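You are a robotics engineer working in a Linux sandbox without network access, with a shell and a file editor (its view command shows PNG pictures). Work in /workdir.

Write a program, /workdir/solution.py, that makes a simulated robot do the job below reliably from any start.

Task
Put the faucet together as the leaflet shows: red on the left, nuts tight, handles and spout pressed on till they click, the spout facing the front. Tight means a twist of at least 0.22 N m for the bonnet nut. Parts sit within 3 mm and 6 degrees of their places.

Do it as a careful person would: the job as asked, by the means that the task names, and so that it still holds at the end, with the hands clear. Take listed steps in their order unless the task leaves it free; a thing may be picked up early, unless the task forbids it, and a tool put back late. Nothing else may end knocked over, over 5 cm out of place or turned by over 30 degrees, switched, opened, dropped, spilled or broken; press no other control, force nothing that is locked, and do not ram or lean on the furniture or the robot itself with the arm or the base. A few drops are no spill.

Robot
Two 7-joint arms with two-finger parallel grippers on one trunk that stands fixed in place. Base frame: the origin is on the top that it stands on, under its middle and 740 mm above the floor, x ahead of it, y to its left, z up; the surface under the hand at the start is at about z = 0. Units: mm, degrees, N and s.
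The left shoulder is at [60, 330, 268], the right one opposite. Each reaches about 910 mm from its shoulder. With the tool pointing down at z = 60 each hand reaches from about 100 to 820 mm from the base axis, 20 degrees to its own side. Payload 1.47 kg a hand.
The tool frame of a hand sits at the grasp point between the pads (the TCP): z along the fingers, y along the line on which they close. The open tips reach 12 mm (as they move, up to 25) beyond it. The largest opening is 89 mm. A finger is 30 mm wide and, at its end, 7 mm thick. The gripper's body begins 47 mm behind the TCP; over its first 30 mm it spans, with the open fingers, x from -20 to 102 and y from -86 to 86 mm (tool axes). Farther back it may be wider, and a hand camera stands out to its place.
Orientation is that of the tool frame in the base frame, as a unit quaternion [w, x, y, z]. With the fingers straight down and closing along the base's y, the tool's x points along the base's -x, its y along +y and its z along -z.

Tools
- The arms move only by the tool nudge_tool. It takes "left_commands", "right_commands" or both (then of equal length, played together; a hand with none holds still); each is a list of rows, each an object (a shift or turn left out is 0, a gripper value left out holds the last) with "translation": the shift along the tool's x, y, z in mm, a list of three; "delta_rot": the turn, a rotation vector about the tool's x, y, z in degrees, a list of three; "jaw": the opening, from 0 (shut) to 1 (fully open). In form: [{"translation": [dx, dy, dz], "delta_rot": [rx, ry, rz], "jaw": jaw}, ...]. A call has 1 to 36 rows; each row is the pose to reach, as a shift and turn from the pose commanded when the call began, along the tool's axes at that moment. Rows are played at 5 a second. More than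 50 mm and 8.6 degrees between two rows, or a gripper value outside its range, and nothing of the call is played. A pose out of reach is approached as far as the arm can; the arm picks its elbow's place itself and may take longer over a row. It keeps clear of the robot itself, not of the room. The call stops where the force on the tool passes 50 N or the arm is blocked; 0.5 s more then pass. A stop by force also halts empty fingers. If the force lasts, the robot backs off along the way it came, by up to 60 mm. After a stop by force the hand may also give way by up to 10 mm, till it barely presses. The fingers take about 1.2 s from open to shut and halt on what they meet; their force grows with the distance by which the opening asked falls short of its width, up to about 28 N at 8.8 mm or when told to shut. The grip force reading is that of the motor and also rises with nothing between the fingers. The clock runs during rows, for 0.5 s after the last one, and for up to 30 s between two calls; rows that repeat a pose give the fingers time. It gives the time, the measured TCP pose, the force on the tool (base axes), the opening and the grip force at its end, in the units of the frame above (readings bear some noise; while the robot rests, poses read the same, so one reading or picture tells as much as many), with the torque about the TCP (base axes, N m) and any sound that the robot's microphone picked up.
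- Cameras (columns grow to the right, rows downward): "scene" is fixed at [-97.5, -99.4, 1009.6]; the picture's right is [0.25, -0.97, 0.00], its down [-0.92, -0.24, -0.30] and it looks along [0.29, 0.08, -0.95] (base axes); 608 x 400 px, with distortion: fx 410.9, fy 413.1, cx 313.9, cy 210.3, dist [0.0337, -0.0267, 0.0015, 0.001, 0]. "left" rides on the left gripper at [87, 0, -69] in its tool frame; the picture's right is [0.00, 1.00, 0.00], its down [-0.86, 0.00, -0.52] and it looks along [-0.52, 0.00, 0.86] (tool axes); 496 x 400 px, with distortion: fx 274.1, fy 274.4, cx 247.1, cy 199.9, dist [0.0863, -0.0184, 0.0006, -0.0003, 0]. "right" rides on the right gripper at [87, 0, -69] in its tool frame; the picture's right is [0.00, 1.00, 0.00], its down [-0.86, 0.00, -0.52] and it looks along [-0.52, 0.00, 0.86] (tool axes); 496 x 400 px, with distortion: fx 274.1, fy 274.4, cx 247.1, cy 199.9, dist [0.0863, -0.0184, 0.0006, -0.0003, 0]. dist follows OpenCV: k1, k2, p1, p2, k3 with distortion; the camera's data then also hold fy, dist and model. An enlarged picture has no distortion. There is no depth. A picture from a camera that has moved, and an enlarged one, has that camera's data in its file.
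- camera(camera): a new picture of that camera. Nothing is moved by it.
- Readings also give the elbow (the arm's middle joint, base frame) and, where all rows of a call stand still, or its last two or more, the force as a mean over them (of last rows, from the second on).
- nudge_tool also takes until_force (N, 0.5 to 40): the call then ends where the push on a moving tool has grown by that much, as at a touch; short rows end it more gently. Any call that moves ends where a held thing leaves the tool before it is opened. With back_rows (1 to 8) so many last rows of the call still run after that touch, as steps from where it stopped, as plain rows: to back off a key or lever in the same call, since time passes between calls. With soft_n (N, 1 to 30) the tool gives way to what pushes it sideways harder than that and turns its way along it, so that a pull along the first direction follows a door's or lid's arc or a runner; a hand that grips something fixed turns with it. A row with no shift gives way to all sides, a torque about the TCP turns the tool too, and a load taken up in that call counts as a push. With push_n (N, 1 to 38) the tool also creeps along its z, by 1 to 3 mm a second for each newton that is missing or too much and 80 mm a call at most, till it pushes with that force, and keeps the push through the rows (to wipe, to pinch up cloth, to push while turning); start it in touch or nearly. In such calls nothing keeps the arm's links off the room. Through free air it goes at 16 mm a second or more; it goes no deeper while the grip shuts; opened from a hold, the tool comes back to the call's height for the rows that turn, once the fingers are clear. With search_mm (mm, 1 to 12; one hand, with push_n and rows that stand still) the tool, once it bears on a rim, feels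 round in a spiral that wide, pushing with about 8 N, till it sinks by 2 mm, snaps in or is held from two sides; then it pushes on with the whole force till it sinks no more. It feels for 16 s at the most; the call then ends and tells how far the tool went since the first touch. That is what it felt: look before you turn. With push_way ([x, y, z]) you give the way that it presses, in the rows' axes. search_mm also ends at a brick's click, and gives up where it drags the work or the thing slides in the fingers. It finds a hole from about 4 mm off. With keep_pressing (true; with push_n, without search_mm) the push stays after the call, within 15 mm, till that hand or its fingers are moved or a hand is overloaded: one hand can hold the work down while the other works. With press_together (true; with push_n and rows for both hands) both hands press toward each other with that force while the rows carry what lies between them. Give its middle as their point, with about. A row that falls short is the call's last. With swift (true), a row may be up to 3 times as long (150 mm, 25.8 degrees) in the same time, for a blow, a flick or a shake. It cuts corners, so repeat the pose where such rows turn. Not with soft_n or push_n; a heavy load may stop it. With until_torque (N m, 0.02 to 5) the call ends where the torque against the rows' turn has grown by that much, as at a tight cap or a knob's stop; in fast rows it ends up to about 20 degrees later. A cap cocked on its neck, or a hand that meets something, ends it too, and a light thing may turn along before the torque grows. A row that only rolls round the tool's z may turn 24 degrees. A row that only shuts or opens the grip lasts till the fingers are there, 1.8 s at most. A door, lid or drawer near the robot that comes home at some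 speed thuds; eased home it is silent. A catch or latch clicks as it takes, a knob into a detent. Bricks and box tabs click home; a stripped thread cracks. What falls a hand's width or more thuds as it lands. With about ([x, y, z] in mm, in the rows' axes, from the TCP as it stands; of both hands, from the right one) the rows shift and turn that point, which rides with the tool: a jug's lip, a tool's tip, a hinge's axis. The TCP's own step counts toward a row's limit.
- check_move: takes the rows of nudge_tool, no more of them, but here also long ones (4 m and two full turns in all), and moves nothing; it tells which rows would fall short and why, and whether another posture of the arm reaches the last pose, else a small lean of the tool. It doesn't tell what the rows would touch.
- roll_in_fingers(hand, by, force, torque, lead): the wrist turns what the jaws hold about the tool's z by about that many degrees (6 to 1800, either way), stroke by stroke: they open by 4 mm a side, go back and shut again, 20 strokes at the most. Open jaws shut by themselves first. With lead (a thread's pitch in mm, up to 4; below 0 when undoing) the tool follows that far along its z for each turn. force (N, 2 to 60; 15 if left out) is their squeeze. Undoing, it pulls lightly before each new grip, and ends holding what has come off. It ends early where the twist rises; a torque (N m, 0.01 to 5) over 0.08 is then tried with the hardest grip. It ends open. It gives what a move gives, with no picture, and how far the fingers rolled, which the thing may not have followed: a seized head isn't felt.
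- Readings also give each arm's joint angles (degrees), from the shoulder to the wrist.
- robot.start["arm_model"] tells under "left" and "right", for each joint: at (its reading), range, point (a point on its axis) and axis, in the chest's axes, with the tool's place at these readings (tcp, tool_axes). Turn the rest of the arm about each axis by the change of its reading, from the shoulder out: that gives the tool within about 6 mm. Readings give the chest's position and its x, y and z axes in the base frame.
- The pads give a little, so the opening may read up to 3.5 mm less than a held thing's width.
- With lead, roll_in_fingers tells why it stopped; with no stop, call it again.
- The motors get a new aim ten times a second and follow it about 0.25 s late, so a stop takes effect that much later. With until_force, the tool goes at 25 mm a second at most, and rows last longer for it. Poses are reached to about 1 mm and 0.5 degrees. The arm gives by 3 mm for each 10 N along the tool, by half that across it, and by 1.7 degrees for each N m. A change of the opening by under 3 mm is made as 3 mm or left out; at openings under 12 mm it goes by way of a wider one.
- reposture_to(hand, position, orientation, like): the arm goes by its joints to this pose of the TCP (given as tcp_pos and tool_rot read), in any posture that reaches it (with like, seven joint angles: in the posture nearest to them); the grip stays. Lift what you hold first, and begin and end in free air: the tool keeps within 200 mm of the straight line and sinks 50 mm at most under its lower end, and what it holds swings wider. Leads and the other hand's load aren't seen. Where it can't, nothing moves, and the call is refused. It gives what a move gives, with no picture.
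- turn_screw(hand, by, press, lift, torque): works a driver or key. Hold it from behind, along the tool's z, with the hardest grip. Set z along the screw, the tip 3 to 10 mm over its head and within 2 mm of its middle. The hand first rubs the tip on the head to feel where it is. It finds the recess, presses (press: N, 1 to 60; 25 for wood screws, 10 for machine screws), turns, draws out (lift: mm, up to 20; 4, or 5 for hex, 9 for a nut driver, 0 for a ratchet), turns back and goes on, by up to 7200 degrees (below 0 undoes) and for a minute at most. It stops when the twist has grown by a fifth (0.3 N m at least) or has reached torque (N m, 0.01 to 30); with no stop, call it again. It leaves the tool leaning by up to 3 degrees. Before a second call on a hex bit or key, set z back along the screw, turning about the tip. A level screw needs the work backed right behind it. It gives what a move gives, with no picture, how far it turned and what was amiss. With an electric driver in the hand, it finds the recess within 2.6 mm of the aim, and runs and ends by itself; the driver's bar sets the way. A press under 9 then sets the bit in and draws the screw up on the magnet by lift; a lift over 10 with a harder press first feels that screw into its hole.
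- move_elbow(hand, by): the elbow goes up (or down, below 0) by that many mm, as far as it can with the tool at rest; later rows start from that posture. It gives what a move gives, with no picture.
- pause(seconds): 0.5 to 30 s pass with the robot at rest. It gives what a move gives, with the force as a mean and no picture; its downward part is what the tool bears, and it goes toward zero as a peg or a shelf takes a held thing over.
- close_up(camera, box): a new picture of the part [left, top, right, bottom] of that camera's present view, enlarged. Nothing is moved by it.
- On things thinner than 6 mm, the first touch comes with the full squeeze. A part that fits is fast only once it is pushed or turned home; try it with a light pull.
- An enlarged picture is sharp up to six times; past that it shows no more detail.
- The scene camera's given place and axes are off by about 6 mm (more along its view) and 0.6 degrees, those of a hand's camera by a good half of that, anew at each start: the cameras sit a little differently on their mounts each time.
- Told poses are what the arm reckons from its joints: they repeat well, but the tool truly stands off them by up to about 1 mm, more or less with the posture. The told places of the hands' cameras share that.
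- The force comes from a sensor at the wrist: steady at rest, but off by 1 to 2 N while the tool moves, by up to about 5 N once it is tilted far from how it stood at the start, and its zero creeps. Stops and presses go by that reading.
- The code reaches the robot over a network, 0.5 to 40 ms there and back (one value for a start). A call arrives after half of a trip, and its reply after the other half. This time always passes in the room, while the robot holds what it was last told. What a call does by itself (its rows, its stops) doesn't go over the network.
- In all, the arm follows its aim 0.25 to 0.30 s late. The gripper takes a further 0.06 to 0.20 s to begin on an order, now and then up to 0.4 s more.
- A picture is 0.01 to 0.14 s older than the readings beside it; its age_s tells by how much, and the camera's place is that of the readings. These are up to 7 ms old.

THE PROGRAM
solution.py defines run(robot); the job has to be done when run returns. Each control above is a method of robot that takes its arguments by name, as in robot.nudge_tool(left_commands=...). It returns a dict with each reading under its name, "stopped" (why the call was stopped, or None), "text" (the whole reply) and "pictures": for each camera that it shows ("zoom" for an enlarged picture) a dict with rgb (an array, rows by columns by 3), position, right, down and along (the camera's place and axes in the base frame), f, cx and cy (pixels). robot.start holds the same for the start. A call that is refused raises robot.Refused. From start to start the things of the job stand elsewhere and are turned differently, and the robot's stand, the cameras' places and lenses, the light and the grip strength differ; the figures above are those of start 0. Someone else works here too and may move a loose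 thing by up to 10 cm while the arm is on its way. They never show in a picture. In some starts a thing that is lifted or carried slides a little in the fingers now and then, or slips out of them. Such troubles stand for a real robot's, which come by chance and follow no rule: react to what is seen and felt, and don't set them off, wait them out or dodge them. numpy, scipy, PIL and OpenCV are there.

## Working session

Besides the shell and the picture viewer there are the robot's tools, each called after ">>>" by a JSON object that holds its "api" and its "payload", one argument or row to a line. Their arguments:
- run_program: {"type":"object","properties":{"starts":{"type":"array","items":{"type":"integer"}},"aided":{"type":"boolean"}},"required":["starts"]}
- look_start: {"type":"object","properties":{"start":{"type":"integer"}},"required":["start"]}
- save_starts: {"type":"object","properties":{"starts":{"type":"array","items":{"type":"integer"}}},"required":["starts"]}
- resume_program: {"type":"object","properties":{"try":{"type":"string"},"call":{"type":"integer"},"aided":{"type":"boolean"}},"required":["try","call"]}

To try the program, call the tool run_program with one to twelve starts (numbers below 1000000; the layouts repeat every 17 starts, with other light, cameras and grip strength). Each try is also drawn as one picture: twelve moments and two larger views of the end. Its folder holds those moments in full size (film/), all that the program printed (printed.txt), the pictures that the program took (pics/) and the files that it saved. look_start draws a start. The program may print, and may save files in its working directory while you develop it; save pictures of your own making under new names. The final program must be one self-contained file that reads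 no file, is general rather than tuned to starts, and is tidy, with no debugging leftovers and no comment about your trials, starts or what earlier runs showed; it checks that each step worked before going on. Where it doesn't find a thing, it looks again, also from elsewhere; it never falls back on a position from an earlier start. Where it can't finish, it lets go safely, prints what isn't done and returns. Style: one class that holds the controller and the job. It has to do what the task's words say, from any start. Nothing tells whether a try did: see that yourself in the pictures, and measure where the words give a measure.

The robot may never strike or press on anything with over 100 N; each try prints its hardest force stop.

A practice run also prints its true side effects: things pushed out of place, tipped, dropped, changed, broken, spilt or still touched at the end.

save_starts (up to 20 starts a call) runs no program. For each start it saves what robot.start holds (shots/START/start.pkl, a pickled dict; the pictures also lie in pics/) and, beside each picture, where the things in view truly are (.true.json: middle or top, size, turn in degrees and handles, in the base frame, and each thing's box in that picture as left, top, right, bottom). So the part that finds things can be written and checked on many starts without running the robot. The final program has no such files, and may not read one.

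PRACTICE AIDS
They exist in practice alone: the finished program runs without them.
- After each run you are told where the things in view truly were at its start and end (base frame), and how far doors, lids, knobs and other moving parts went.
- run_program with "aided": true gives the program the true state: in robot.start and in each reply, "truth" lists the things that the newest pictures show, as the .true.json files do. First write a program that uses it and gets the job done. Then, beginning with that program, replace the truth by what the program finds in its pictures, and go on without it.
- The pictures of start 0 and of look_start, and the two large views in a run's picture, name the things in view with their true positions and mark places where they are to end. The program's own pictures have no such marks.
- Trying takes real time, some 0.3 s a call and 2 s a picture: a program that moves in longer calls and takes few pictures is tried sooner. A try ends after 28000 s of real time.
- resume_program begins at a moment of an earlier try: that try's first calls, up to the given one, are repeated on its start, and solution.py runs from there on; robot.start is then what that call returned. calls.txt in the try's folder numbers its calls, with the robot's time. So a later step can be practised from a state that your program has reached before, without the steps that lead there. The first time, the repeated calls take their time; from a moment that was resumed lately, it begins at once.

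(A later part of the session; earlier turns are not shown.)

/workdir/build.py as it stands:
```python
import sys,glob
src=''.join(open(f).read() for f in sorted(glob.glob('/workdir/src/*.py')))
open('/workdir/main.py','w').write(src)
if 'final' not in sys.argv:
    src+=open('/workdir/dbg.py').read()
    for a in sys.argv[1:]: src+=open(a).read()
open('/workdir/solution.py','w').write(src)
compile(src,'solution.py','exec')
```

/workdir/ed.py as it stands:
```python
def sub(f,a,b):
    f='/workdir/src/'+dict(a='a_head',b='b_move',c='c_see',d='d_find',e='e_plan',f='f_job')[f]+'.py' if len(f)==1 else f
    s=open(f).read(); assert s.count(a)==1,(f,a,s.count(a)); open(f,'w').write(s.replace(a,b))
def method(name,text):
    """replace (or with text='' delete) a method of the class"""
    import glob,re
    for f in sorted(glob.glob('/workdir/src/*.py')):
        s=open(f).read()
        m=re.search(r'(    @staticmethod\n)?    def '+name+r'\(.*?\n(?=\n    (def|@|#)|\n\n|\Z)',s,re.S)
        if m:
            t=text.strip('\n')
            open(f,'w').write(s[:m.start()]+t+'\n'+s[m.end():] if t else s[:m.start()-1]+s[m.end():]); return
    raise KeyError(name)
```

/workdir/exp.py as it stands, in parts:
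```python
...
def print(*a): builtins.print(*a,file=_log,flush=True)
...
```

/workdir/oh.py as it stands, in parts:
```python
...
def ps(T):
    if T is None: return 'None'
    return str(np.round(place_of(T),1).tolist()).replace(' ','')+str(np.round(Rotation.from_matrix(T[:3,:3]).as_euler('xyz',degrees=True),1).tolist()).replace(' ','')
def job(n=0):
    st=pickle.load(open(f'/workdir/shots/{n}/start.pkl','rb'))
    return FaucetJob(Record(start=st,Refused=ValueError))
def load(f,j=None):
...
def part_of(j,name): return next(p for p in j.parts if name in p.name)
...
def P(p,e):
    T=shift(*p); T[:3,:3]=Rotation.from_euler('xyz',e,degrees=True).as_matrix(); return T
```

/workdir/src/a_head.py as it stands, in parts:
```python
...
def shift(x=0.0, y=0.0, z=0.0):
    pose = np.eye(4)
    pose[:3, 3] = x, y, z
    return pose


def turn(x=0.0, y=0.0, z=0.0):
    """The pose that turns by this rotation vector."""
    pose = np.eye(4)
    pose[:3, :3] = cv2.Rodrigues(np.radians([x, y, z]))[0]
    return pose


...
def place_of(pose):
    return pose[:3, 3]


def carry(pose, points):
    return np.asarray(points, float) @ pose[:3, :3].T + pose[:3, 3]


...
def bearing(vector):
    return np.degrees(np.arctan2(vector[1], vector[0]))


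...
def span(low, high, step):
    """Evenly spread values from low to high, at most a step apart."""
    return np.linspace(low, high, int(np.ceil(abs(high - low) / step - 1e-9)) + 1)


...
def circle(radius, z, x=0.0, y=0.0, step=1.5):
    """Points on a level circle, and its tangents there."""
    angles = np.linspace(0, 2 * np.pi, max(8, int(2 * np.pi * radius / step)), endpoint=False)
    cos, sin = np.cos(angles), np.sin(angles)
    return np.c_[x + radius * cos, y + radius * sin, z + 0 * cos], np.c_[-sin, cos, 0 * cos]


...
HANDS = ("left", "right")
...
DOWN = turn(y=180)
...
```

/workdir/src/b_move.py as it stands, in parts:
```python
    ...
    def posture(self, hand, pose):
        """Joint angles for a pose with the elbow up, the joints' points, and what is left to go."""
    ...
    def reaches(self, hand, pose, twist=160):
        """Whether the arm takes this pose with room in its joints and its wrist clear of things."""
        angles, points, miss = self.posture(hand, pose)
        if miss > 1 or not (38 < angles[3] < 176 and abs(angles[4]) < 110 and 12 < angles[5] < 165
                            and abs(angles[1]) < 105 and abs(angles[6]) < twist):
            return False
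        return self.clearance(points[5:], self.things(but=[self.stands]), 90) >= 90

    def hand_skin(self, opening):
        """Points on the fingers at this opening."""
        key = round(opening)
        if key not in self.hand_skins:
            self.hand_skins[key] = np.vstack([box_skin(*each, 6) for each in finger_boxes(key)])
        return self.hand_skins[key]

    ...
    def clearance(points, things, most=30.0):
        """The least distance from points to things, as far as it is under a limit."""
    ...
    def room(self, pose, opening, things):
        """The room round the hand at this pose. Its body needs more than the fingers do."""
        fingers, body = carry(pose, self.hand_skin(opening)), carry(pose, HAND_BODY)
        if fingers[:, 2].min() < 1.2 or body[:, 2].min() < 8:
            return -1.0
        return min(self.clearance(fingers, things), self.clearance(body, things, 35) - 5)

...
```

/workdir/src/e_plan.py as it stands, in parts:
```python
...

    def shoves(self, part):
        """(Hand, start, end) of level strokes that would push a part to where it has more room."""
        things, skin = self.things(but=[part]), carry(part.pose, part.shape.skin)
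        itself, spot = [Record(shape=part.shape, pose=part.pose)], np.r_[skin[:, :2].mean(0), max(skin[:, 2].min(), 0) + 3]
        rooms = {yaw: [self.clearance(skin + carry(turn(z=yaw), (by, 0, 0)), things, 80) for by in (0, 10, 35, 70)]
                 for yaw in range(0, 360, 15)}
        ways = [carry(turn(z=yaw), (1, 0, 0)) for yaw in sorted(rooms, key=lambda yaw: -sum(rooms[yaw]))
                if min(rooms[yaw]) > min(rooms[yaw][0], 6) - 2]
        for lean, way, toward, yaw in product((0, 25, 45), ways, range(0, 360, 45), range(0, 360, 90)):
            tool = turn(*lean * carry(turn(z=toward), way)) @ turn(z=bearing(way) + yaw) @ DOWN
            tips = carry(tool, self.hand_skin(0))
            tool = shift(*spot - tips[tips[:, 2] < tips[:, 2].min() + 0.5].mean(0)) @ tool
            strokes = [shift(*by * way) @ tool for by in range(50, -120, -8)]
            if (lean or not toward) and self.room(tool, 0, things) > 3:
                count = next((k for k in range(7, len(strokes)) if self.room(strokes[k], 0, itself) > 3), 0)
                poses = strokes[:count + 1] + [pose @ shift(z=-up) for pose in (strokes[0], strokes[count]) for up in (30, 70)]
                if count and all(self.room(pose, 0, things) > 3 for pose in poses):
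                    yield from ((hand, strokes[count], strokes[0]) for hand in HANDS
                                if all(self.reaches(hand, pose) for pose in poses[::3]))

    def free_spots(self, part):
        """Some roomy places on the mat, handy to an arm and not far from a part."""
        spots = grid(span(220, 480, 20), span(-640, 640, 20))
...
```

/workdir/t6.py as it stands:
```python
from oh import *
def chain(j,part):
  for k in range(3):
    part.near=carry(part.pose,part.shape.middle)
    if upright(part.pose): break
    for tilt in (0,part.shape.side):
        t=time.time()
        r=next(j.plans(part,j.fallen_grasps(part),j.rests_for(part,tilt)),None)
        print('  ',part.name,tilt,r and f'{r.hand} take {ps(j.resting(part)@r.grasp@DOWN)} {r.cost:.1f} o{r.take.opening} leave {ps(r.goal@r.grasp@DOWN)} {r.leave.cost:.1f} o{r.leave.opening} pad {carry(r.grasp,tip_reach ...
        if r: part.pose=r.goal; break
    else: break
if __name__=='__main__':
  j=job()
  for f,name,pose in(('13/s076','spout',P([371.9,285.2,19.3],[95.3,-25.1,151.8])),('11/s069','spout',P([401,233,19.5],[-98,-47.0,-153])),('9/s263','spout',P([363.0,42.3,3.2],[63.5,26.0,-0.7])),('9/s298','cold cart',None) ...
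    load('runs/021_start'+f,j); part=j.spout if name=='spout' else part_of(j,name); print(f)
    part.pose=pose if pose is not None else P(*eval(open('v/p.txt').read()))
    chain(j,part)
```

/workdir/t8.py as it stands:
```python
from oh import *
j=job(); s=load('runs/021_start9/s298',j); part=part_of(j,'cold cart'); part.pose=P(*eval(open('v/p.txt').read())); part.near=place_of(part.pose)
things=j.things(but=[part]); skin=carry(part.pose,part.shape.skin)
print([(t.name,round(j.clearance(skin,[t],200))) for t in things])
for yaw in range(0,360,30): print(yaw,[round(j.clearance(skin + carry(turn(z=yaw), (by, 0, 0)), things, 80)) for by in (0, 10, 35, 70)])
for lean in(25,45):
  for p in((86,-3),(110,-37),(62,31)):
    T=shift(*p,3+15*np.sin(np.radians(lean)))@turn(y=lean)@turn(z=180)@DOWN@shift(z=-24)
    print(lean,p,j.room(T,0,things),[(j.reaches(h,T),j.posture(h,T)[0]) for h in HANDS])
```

```bash
cd /workdir && cat >> t8.py <<'E'
print('---')
itself, spot = [Record(shape=part.shape, pose=part.pose)], np.r_[skin[:, :2].mean(0), max(skin[:, 2].min(), 0) + 3]
for w in (75,90,105):
 way=carry(turn(z=w),(1,0,0))
 for yaw in (90,270):
  tool = turn(*45 * carry(turn(z=0), way)) @ turn(z=bearing(way) + yaw) @ DOWN
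  tips = carry(tool, j.hand_skin(0))
  tool = shift(*spot - tips[tips[:, 2] < tips[:, 2].min() + 0.5].mean(0)) @ tool
  strokes = [shift(*by * way) @ tool for by in range(50, -70, -8)]
  print(w,yaw,ps(tool@DOWN),[round(j.room(p,0,things)) for p in strokes],[round(j.room(p,0,itself)) for p in strokes],[j.posture(h,tool)[0][6] for h in HANDS])
E
python3 t8.py | sed -n '/---/,$p'
```

```text
---
75 90 [92.7,-4.5,30.6][0.0,-45.0,165.0] [-1, -1, -1, -1, -1, -1, -1, -1, -1, -1, -1, -1, -1, -1, -1] [-1, -1, -1, -1, -1, -1, -1, -1, -1, -1, -1, -1, -1, -1, -1] [np.float64(22.391923892849604), np.float64(25.38924354448912)]
75 270 [92.7,-4.5,30.6][0.0,45.0,-15.0] [5, 3, 1, 0, -1, -1, -1, -3, -3, -5, -4, -3, -3, 4, 10] [19, 12, 7, 1, -2, -3, -5, -6, -6, -2, 3, 9, 15, 21, 27] [np.float64(-157.6179812157204), np.float64(-154.61187737836772)]
90 90 [92.9,-2.9,30.6][0.0,-45.0,180.0] [-1, -1, -1, -1, -1, -1, -1, -1, -1, -1, -1, -1, -1, -1, -1] [-1, -1, -1, -1, -1, -1, -1, -1, -1, -1, -1, -1, -1, -1, -1] [np.float64(24.686452303057933), np.float64(24.26395026483263)]
90 270 [92.9,-2.9,30.6][-0.0,45.0,-0.0] [-1, -1, -1, -1, -1, -1, -1, -1, -1, -1, -1, -1, 0, 6, 6] [13, 7, 2, -3, -3, -4, -4, -6, -7, -6, -2, 4, 9, 15, 23] [np.float64(-155.324897406367), np.float64(-155.73597441710075)]
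105 90 [92.7,-1.2,30.6][0.0,-45.0,-165.0] [-1, -1, -1, -1, -1, -1, -1, -1, -1, -1, -1, -1, -1, -1, -1] [-1, -1, -1, -1, -1, -1, -1, -1, -1, -1, -1, -1, -1, -1, -1] [np.float64(25.813086803539818), np.float64(21.994710067492775)]
105 270 [92.7,-1.2,30.6][-0.0,45.0,15.0] [-5, -5, -5, -6, -5, -5, -2, -1, -1, -1, 1, 2, 5, 11, 7] [9, 2, 0, -3, -3, -5, -4, -7, -7, -7, -4, 1, 5, 12, 19] [np.float64(-154.20001653287264), np.float64(-158.0043630606614)]
```

```bash
cd /workdir && python3 - <<'E'
from ed import *
method('shoves','''
    def shoves(self, part):
        """(Hand, start, end) of level strokes that would push a part, or one end of it, to where it has more room."""
        things, itself = self.things(but=[part]), [Record(shape=part.shape, pose=part.pose)]
        skin, spine = carry(part.pose, part.shape.skin), carry(part.pose, part.shape.spine[:, :3])
        spots = [np.r_[spot[:2], max(skin[:, 2].min(), 0) + 3] for spot in (skin.mean(0), spine[0], spine[-1])]
        ways = circle(1, 0, step=0.26)[0]
        rooms = np.array([[self.clearance(skin + by * way, things, 80) for by in (0, 10, 35, 70)] for way in ways])
        ways = [ways[k] for k in np.argsort(-rooms.sum(1)) if rooms[k].min() > min(rooms[k, 0], 6) - 2]
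        for lean, way, spot in product((0, 25, 45), ways, spots):
            for toward, yaw in product(range(0, 360, 45 if lean else 360), range(0, 360, 90)):
                tool = turn(*lean * carry(turn(z=toward), way)) @ turn(z=bearing(way) + yaw) @ DOWN
                tips = carry(tool, self.hand_skin(0))
                tool = shift(*spot - tips[tips[:, 2] < tips[:, 2].min() + 0.5].mean(0)) @ tool
                poses = [shift(*by * way) @ tool for by in span(40, 0, 8)]
                while self.room(poses[-1], 0, things) > 3 > self.room(poses[-1], 0, itself):
                    poses.append(shift(*-5 * way) @ poses[-1])
                lifts = [pose @ shift(z=-up) for pose in (poses[-1], poses[0]) for up in (0, 30, 70)]
                if all(self.room(pose, 0, things) > 3 for pose in lifts + poses):
                    yield from ((hand, poses[-1], poses[0]) for hand in HANDS
                                if all(self.reaches(hand, pose) for pose in lifts))
''')
E
cat > t8.py <<'E'
from oh import *
j=job(); s=load('runs/021_start9/s298',j); part=part_of(j,'cold cart'); part.pose=P(*eval(open('v/p.txt').read())); part.near=place_of(part.pose)
t=time.time()
for h,a,b in islice(j.shoves(part),4): print(h,ps(a@DOWN),ps(b@DOWN),time.time()-t)
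E
python3 t8.py; python3 build.py
```

```text
left [92.8,-43.8,30.9][35.3,30.0,54.7] [135.3,-1.4,30.9][35.3,30.0,54.7] 6.963079929351807
left [89.3,-36.0,30.9][35.3,-30.0,125.3] [135.3,9.9,30.9][35.3,-30.0,125.3] 7.02713418006897
right [89.3,-36.0,30.9][35.3,-30.0,125.3] [135.3,9.9,30.9][35.3,-30.0,125.3] 7.04198956489563
left [92.8,-43.8,30.9][-35.3,-30.0,-125.3] [135.3,-1.4,30.9][-35.3,-30.0,-125.3] 7.103298664093018
```

>>> {"api": "run_program", "payload": {
  "starts": [9,11,13],
  "aided": true
}}

```text
start 9: the program ran to its end; ended at 2919 s after 1306 calls; force stops 0; side effects: none; picture: runs/022_start9/film.png
truly, at the start (base frame, mm): hot cartridge middle [442.0, -30.0, 12.0], turned -36.0 degrees; trim bell middle [260.0, -515.0, 18.0], turned -112.0 degrees; cold cartridge middle [286.0, -157.0, 28.0], turned -171.0 degrees; trim bell middle [139.0, -106.0, 18.0], turned 63.0 degrees; spout collar middle [557.0, -331.0, 12.0], turned 22.0 degrees; lift rod middle [335.0, 228.0, 66.0], turned -62.0 degrees; bonnet nut middle [222.0, -317.0, 7.0], turned -48.0 degrees; hot handle middle [436.0, -501.0, 16.0], turned -157.0 degrees; bonnet nut middle [295.0, -382.0, 7.0], turned -17.0 degrees; cold handle middle [405.0, -348.0, 16.0], turned -81.0 degrees; faucet spout middle [415.0, -29.0, 20.0], turned 47.0 degrees; leaflet middle [633.0, -46.0, 133.0], turned -90.0 degrees; drilled block middle [391.0, 182.0, 14.0], turned -62.0 degrees
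truly, at the end (base frame, mm): hot cartridge middle [370.0, -99.0, 73.0], turned 90.0 degrees; trim bell middle [370.0, -201.0, 62.0], turned -8.0 degrees; cold cartridge middle [370.0, -201.0, 73.0], turned 158.0 degrees; trim bell middle [370.0, -99.0, 62.0], turned 78.0 degrees; spout collar middle [339.0, -622.0, 19.0], turned 56.0 degrees; lift rod middle [335.0, 228.0, 66.0], turned -62.0 degrees; bonnet nut middle [370.0, -99.0, 68.0], turned -1.0 degrees; cold handle middle [405.0, -348.0, 16.0], turned -81.0 degrees; faucet spout middle [443.0, 204.0, 84.0], turned 178.0 degrees; leaflet middle [633.0, -46.0, 133.0], turned -90.0 degrees; drilled block middle [391.0, 182.0, 14.0], turned -62.0 degrees
spout collar: a move ended early: stopped in row 7 (right hand): the held thing left the tool; the commanded pose is now the measured one
spout collar: it doesn't stay upright
spout collar: a move ended early: stopped in row 5 (right hand): the held thing left the tool; the commanded pose is now the measured one
spout collar: it is not in the fingers
spout collar: it is not in sight
spout collar: neither hand can get at it
spout collar: neither hand can get at it
spout collar: neither hand can get at it
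CRASH AssertionError

start 11: the program ran to its end; ended at 3645 s after 1356 calls; force stops 0; side effects: none; picture: runs/022_start11/film.png
truly, at the start (base frame, mm): hot cartridge middle [473.0, 349.0, 28.0], turned -152.0 degrees; trim bell middle [581.0, -219.0, 18.0], turned -176.0 degrees; cold cartridge middle [274.0, 97.0, 28.0], turned 44.0 degrees; trim bell middle [347.0, -323.0, 18.0], turned -4.0 degrees; spout collar middle [181.0, -304.0, 12.0], turned 5.0 degrees; lift rod middle [323.0, 413.0, 66.0], turned -90.0 degrees; bonnet nut middle [259.0, -120.0, 7.0], turned -92.0 degrees; hot handle middle [448.0, -251.0, 16.0], turned -93.0 degrees; bonnet nut middle [235.0, -226.0, 7.0], turned -128.0 degrees; cold handle middle [396.0, -147.0, 16.0], turned -81.0 degrees; faucet spout middle [407.0, 148.0, 41.0], turned -163.0 degrees; leaflet middle [614.0, 62.0, 133.0], turned -83.0 degrees; drilled block middle [355.0, 341.0, 14.0], turned -90.0 degrees
truly, at the end (base frame, mm): hot cartridge middle [473.0, 349.0, 28.0], turned -152.0 degrees; trim bell middle [581.0, -219.0, 18.0], turned -176.0 degrees; cold cartridge middle [274.0, 97.0, 28.0], turned 44.0 degrees; trim bell middle [347.0, -323.0, 18.0], turned -4.0 degrees; spout collar middle [181.0, -304.0, 12.0], turned 5.0 degrees; lift rod middle [323.0, 413.0, 66.0], turned -90.0 degrees; bonnet nut middle [259.0, -120.0, 7.0], turned -92.0 degrees; hot handle middle [448.0, -251.0, 16.0], turned -93.0 degrees; bonnet nut middle [235.0, -226.0, 7.0], turned -128.0 degrees; cold handle middle [396.0, -147.0, 16.0], turned -81.0 degrees; faucet spout middle [339.0, 619.0, 13.0], turned 27.0 degrees; drilled block middle [355.0, 341.0, 14.0], turned -90.0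 degrees
spout: it doesn't stay upright
spout: it doesn't stay upright
spout: it doesn't stay upright
spout: it doesn't stay upright
spout: it doesn't stay upright
spout: a move ended early: stopped in row 6 (left hand): the held thing left the tool; the commanded pose is now the measured one
spout: a move ended early: stopped in row 7 (left hand): the held thing left the tool; the commanded pose is now the measured one
spout: it doesn't stay upright
CRASH AssertionError

start 13: the program ran to its end; ended at 4190 s after 1524 calls; force stops 0; side effects: none; picture: runs/022_start13/film.png
truly, at the start (base frame, mm): hot cartridge middle [184.0, 246.0, 28.0], turned 72.0 degrees; trim bell middle [86.0, -198.0, 18.0], turned -160.0 degrees; cold cartridge middle [69.0, 218.0, 28.0], turned -155.0 degrees; trim bell middle [141.0, 49.0, 18.0], turned -43.0 degrees; spout collar middle [180.0, 151.0, 12.0], turned 137.0 degrees; lift rod middle [260.0, 482.0, 66.0], turned -74.0 degrees; bonnet nut middle [292.0, -67.0, 7.0], turned -94.0 degrees; hot handle middle [383.0, -236.0, 16.0], turned -74.0 degrees; bonnet nut middle [272.0, -137.0, 7.0], turned -150.0 degrees; cold handle middle [363.0, -145.0, 16.0], turned -47.0 degrees; faucet spout middle [373.0, 373.0, 28.0], turned -13.0 degrees; leaflet middle [595.0, 170.0, 133.0], turned -93.0 degrees; drilled block middle [305.0, 424.0, 14.0], turned -74.0 degrees
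truly, at the end (base frame, mm): hot cartridge middle [184.0, 246.0, 28.0], turned 72.0 degrees; trim bell middle [86.0, -198.0, 18.0], turned -160.0 degrees; cold cartridge middle [69.0, 218.0, 28.0], turned -155.0 degrees; trim bell middle [141.0, 49.0, 18.0], turned -43.0 degrees; spout collar middle [180.0, 151.0, 12.0], turned 137.0 degrees; lift rod middle [260.0, 482.0, 66.0], turned -74.0 degrees; bonnet nut middle [292.0, -67.0, 7.0], turned -94.0 degrees; hot handle middle [383.0, -236.0, 16.0], turned -74.0 degrees; bonnet nut middle [272.0, -137.0, 7.0], turned -150.0 degrees; cold handle middle [363.0, -145.0, 16.0], turned -47.0 degrees; faucet spout middle [479.0, 638.0, 13.0], turned -134.0 degrees; drilled block middle [305.0, 424.0, 14.0], turned -74.0 degrees
spout: it doesn't stay upright
spout: a move ended early: stopped in row 1 (left hand): the held thing left the tool; the commanded pose is now the measured one
spout: a move ended early: stopped in row 6 (left hand): the held thing left the tool; the commanded pose is now the measured one
spout: it doesn't stay upright
spout: it doesn't stay upright
spout: it doesn't stay upright
spout: it doesn't stay upright
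spout: it doesn't stay upright
CRASH AssertionError
```

```bash
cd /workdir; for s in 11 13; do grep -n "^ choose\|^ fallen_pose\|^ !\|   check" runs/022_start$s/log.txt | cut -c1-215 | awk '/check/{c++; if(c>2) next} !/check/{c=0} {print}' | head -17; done
```

```text
141: fallen_pose spout [406. 228.  32.] 0.57 [399.4,234.0,22.8][-100.9,-48.3,-149.6] (58.9s)
157: choose none (8.4s)
161: choose spout left take [427.9,183.8,37.3][18.9,-7.2,112.3] 14.5 o24.6 leave [373.8,610.6,35.0][-30.0,-4.0,36.0] 0.1 o31.6 drop 0 (25.5s)
203: fallen_pose spout [422. 632.  24.] 0.63 [429.8,636.5,18.2][-94.4,-1.5,125.9] (52.7s)
205: choose none (2.4s)
206: choose spout left take [370.9,593.5,30.6][-1.5,-5.5,-144.0] 0.2 o39.6 leave [367.0,591.6,32.1][-0.0,-6.0,-144.0] -9.8 o39.6 drop 0 (25.1s)
245: fallen_pose spout [422. 632.  16.] 0.63 [425.9,635.4,18.5][-94.5,-1.3,126.4] (46.3s)
247: choose none (2.7s)
248: choose spout left take [367.3,591.9,30.8][-1.3,-5.5,-143.5] 0.2 o39.6 leave [367.0,591.6,32.1][-0.0,-6.0,-144.0] -9.8 o39.6 drop 0 (22.1s)
288: fallen_pose spout [422. 632.  16.] 0.63 [425.6,635.0,18.5][-94.4,-1.2,125.9] (51.7s)
290: choose none (3.0s)
291: choose spout left take [366.6,592.0,30.9][-1.2,-5.6,-144.0] 0.2 o39.6 leave [367.0,591.6,32.1][-0.0,-6.0,-144.0] -9.8 o39.6 drop 0 (26.2s)
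334: fallen_pose spout [418. 632.  16.] 0.64 [425.1,635.2,18.4][-94.4,-1.4,126.0] (53.0s)
336: choose none (2.6s)
337: choose spout left take [366.3,592.0,30.9][-1.4,-5.6,-143.8] 0.2 o39.6 leave [367.0,591.6,32.1][-0.0,-6.0,-144.0] -9.8 o39.6 drop 0 (23.9s)
382: fallen_pose spout [418. 632.  24.] 0.63 [425.7,635.3,18.4][-94.4,-1.3,125.9] (50.4s)
384: choose none (2.3s)
143: fallen_pose spout [378. 292.  16.] 0.64 [371.7,285.0,20.0][96.7,-25.0,152.3] (62.7s)
159: choose none (2.2s)
163: choose spout left take [416.2,370.9,33.6][10.4,-13.6,61.6] 9.4 o31.6 leave [446.2,655.8,35.8][-15.5,-15.3,-138.7] -7.8 o39.6 drop 0 (30.1s)
204: fallen_pose spout [518. 716.  24.] 0.61 [526.8,721.9,18.9][94.6,-0.7,-54.5] (58.5s)
206: choose none (2.3s)
207: choose spout left take [467.2,679.6,31.2][0.8,-5.4,-144.5] 0.2 o39.6 leave [461.4,674.5,32.1][-0.0,-6.0,-144.0] -9.8 o39.6 drop 0 (24.2s)
248: fallen_pose spout [514. 712.  24.] 0.62 [520.2,718.1,18.4][94.3,-0.1,-53.5] (50.4s)
250: choose none (2.4s)
251: choose spout left take [475.3,685.0,27.1][0.1,4.3,-143.5] 0.1 o39.6 leave [475.2,684.6,28.0][-0.0,4.0,-144.0] -9.9 o39.6 drop 0 (22.3s)
293: fallen_pose spout [514. 712.  24.] 0.62 [520.2,718.0,18.4][94.2,0.1,-53.9] (43.8s)
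295: choose none (1.8s)
296: choose spout left take [475.1,685.1,27.1][-0.1,4.2,-143.9] 0.1 o39.6 leave [475.2,684.6,28.0][-0.0,4.0,-144.0] -9.9 o39.6 drop 0 (23.5s)
337: fallen_pose spout [514. 712.  24.] 0.63 [520.4,718.0,19.0][94.6,-0.8,-53.4] (51.3s)
339: choose none (2.3s)
340: choose spout left take [461.7,674.5,31.2][0.8,-5.4,-143.5] 0.1 o39.6 leave [461.4,674.5,32.1][-0.0,-6.0,-144.0] -9.8 o39.6 drop 0 (23.2s)
383: fallen_pose spout [514. 712.  24.] 0.62 [520.2,718.2,18.7][94.6,-1.1,-53.7] (43.6s)
385: choose none (1.7s)
```

```bash
cd /workdir && ls && wc -l src/* && cat build.py && cat dbg.py
```

```text
build.py
dbg.py
dims.py
e_collect.py
ed.py
exp.py
lg.sh
lib.py
main.py
mont.py
off.py
oh.py
pics
res.py
runs
shots
solution.py
src
st.py
start0
t1.py
t2.py
t3.py
t4.py
t5.py
t6.py
t7.py
t8.py
v
vis0.py
x0.npy
x1.py
x2.py
  367 src/a_head.py
  230 src/b_move.py
  209 src/c_see.py
  271 src/d_find.py
  156 src/e_plan.py
  337 src/f_job.py
 1570 total
import sys,glob
src=''.join(open(f).read() for f in sorted(glob.glob('/workdir/src/*.py')))
open('/workdir/main.py','w').write(src)
if 'final' not in sys.argv:
    src+=open('/workdir/dbg.py').read()
    for a in sys.argv[1:]: src+=open(a).read()
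open('/workdir/solution.py','w').write(src)
compile(src,'solution.py','exec')

# ======== debug hooks
import pickle, time, traceback
from PIL import Image
np.set_printoptions(precision=2,suppress=True,linewidth=200)
_log=open('log.txt','w'); _n=[0]; _calls=[0]; _truth={}
def log(*a): print(*a,file=_log,flush=True)
def ps(T):
    if T is None: return 'None'
    return str(np.round(place_of(T),1).tolist()).replace(' ','')+str(np.round(Rotation.from_matrix(T[:3,:3]).as_euler('xyz',degrees=True),1).tolist()).replace(' ','')
class Spy:
    def __init__(s,r): s._r=r; s.start=r.start; s.Refused=r.Refused
    def __getattr__(s,n):
        f=getattr(s._r,n)
        def g(**kw):
            _calls[0]+=1
            r=f(**kw)
            if r.get('truth') and r.get('pictures'): _truth['t']=r['truth']
            h=kw.get('hand') or ('left' if 'left_commands' in kw else 'right')
            if n=='check_move':
                if 'every' not in r['text']: log('   check',h,r['text'][:170])
            elif 't' in r and n not in('close_up','camera'):
                w,x,y,z=r[h+'_tool_rot']; T=shift(*r[h+'_tcp_pos']); T[:3,:3]=Rotation.from_quat([x,y,z,w]).as_matrix()
                extra=[l[:150] for l in r['text'].split('\n') if not l.startswith(('left_','right_','t:','chest','stopped')) and 'joints allow' not in l]
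                o={k:v for k,v in kw.items() if not k.endswith('commands') and k not in('hand','position','orientation','like')}
                log(f"   #{_calls[0]} {r['t']} {h[0]} {n[:5]}{len(kw.get(h+'_commands',[]))} {o or ''} {ps(T@DOWN)} F{r[h+'_force']} o{r[h+'_opening']} g{r[h+'_gripper_force']} j{[round(a) for a in r[h+'_joint angles']]} {(r['stopped'] or '')[:90]} {extra or ''}".replace(', ',','))
            return r
        return g
_shoot=FaucetJob.shoot
def shoot(self,*a,**k):
    import sys
    s=_shoot(self,*a,**k); _n[0]+=1
    fr=sys._getframe(1); tag=fr.f_code.co_name; p=fr.f_locals.get('part')
    if tag in('look_at','<listcomp>'): tag=fr.f_back.f_code.co_name; p=fr.f_back.f_locals.get('part')
    name=f"s{_n[0]:03d}_{tag.strip('<>')}"+('_'+p.name.replace(' ','_') if p is not None else '')
    Image.fromarray(s.rgb).save(name+'.png',compress_level=3)
    d={k:v for k,v in vars(s).items() if k not in('rgb','layers','fingers')}
    d.update(seen_by=self.body_seen_by,truth=_truth.pop('t',None),lens={h:v.copy() for h,v in self.lens.items()},call=_calls[0],world={t.name:t.pose for t in [self.body,self.leaflet,self.block]+self.parts},held=self.held and (self.held.part.name,self.held.pose))
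    pickle.dump(d,open(name+'.pkl','wb')); s.name=name; s.truth=d['truth']
    log('   shot',name)
    return s
FaucetJob.shoot=shoot

def _wrap(name,after):
    f=getattr(FaucetJob,name,None)
    if f is None: return
    def g(self,*a,**k):
        t=time.time()
        try: r=f(self,*a,**k)
        except RuntimeError as e: log(f' !{name}: {e}'); raise
        m=after(self,r,*a,**k)
        if m is not None: log(f' {name}',m,f'({time.time()-t:.1f}s)')
        return r
    setattr(FaucetJob,name,g)
def world(s): return ''.join(f'\n     {t.name} {ps(t.pose)}' for t in [s.body,s.leaflet,s.block]+s.parts)
_wrap('calibrate',lambda s,r:f'{s.hand} {s.lens[s.hand]*[1,1,1,1,1,1,100]} {ps(s.body.pose)}')
_wrap('locate',lambda s,r,shots,part,pose,*a,**k:f'{part.name} {r[0]:.2f} {ps(r[1])} from {ps(pose)}' if r[0]>0.5 or not a or a[0]!=24 else None)
_wrap('survey',lambda s,r:world(s))
_wrap('choose',lambda s,r,part,plans:r and f'{part.name} {r.hand} take {ps(s.resting(part)@r.grasp@DOWN)} {r.take.cost:.1f} o{r.take.opening} leave {ps(r.goal@r.grasp@DOWN)} {r.leave.cost:.1f} o{r.leave.opening} drop {r.drop}' or 'none')
_wrap('look_at_grip',lambda s,r,**k:f'{s.held.part.name} {ps(DOWN@s.held.pose)}')
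_wrap('look_in_hand',lambda s,r,**k:f'{s.held.part.name} {ps(DOWN@s.held.pose)} '+' '.join(f'{a:.2f}{ps(DOWN@g)}' for a,g in zip(*s.scores)))
_wrap('measure',lambda s,r,part,home:f'{part.name} {ps(inv(home)@part.pose) if part.pose is not None else None}')
_wrap('lean_in_hole',lambda s,r,shots,part,pose:f'{part.name} {r[0]:.2f} {ps(r[1])} from {ps(pose)}')
_wrap('look_at_goal',lambda s,r,g,b:f'{(r-g)[0,3]:.2f} {(r-g)[1,3]:.2f}')
_wrap('sink',lambda s,r,tool,*a:f'short {r:.1f} off {(s.tool()-tool)[:2,3]}')
_wrap('fallen_pose',lambda s,r,shots,part,spot:f'{part.name} {spot} {r[0]:.2f} {ps(r[1])}')
for _k in('install','take','leave','seek','stand_up','tighten','press_home','recover'): _wrap(_k,lambda s,r,*a,**k:'ok')
def run(robot):
    pickle.dump(dict(robot.start),open('start.pkl','wb'))
    j=FaucetJob(Spy(robot))
    try: j.run()
    except Exception: log(traceback.format_exc()); print('CRASH',traceback.format_exc().strip().split('\n')[-1][:150])
```

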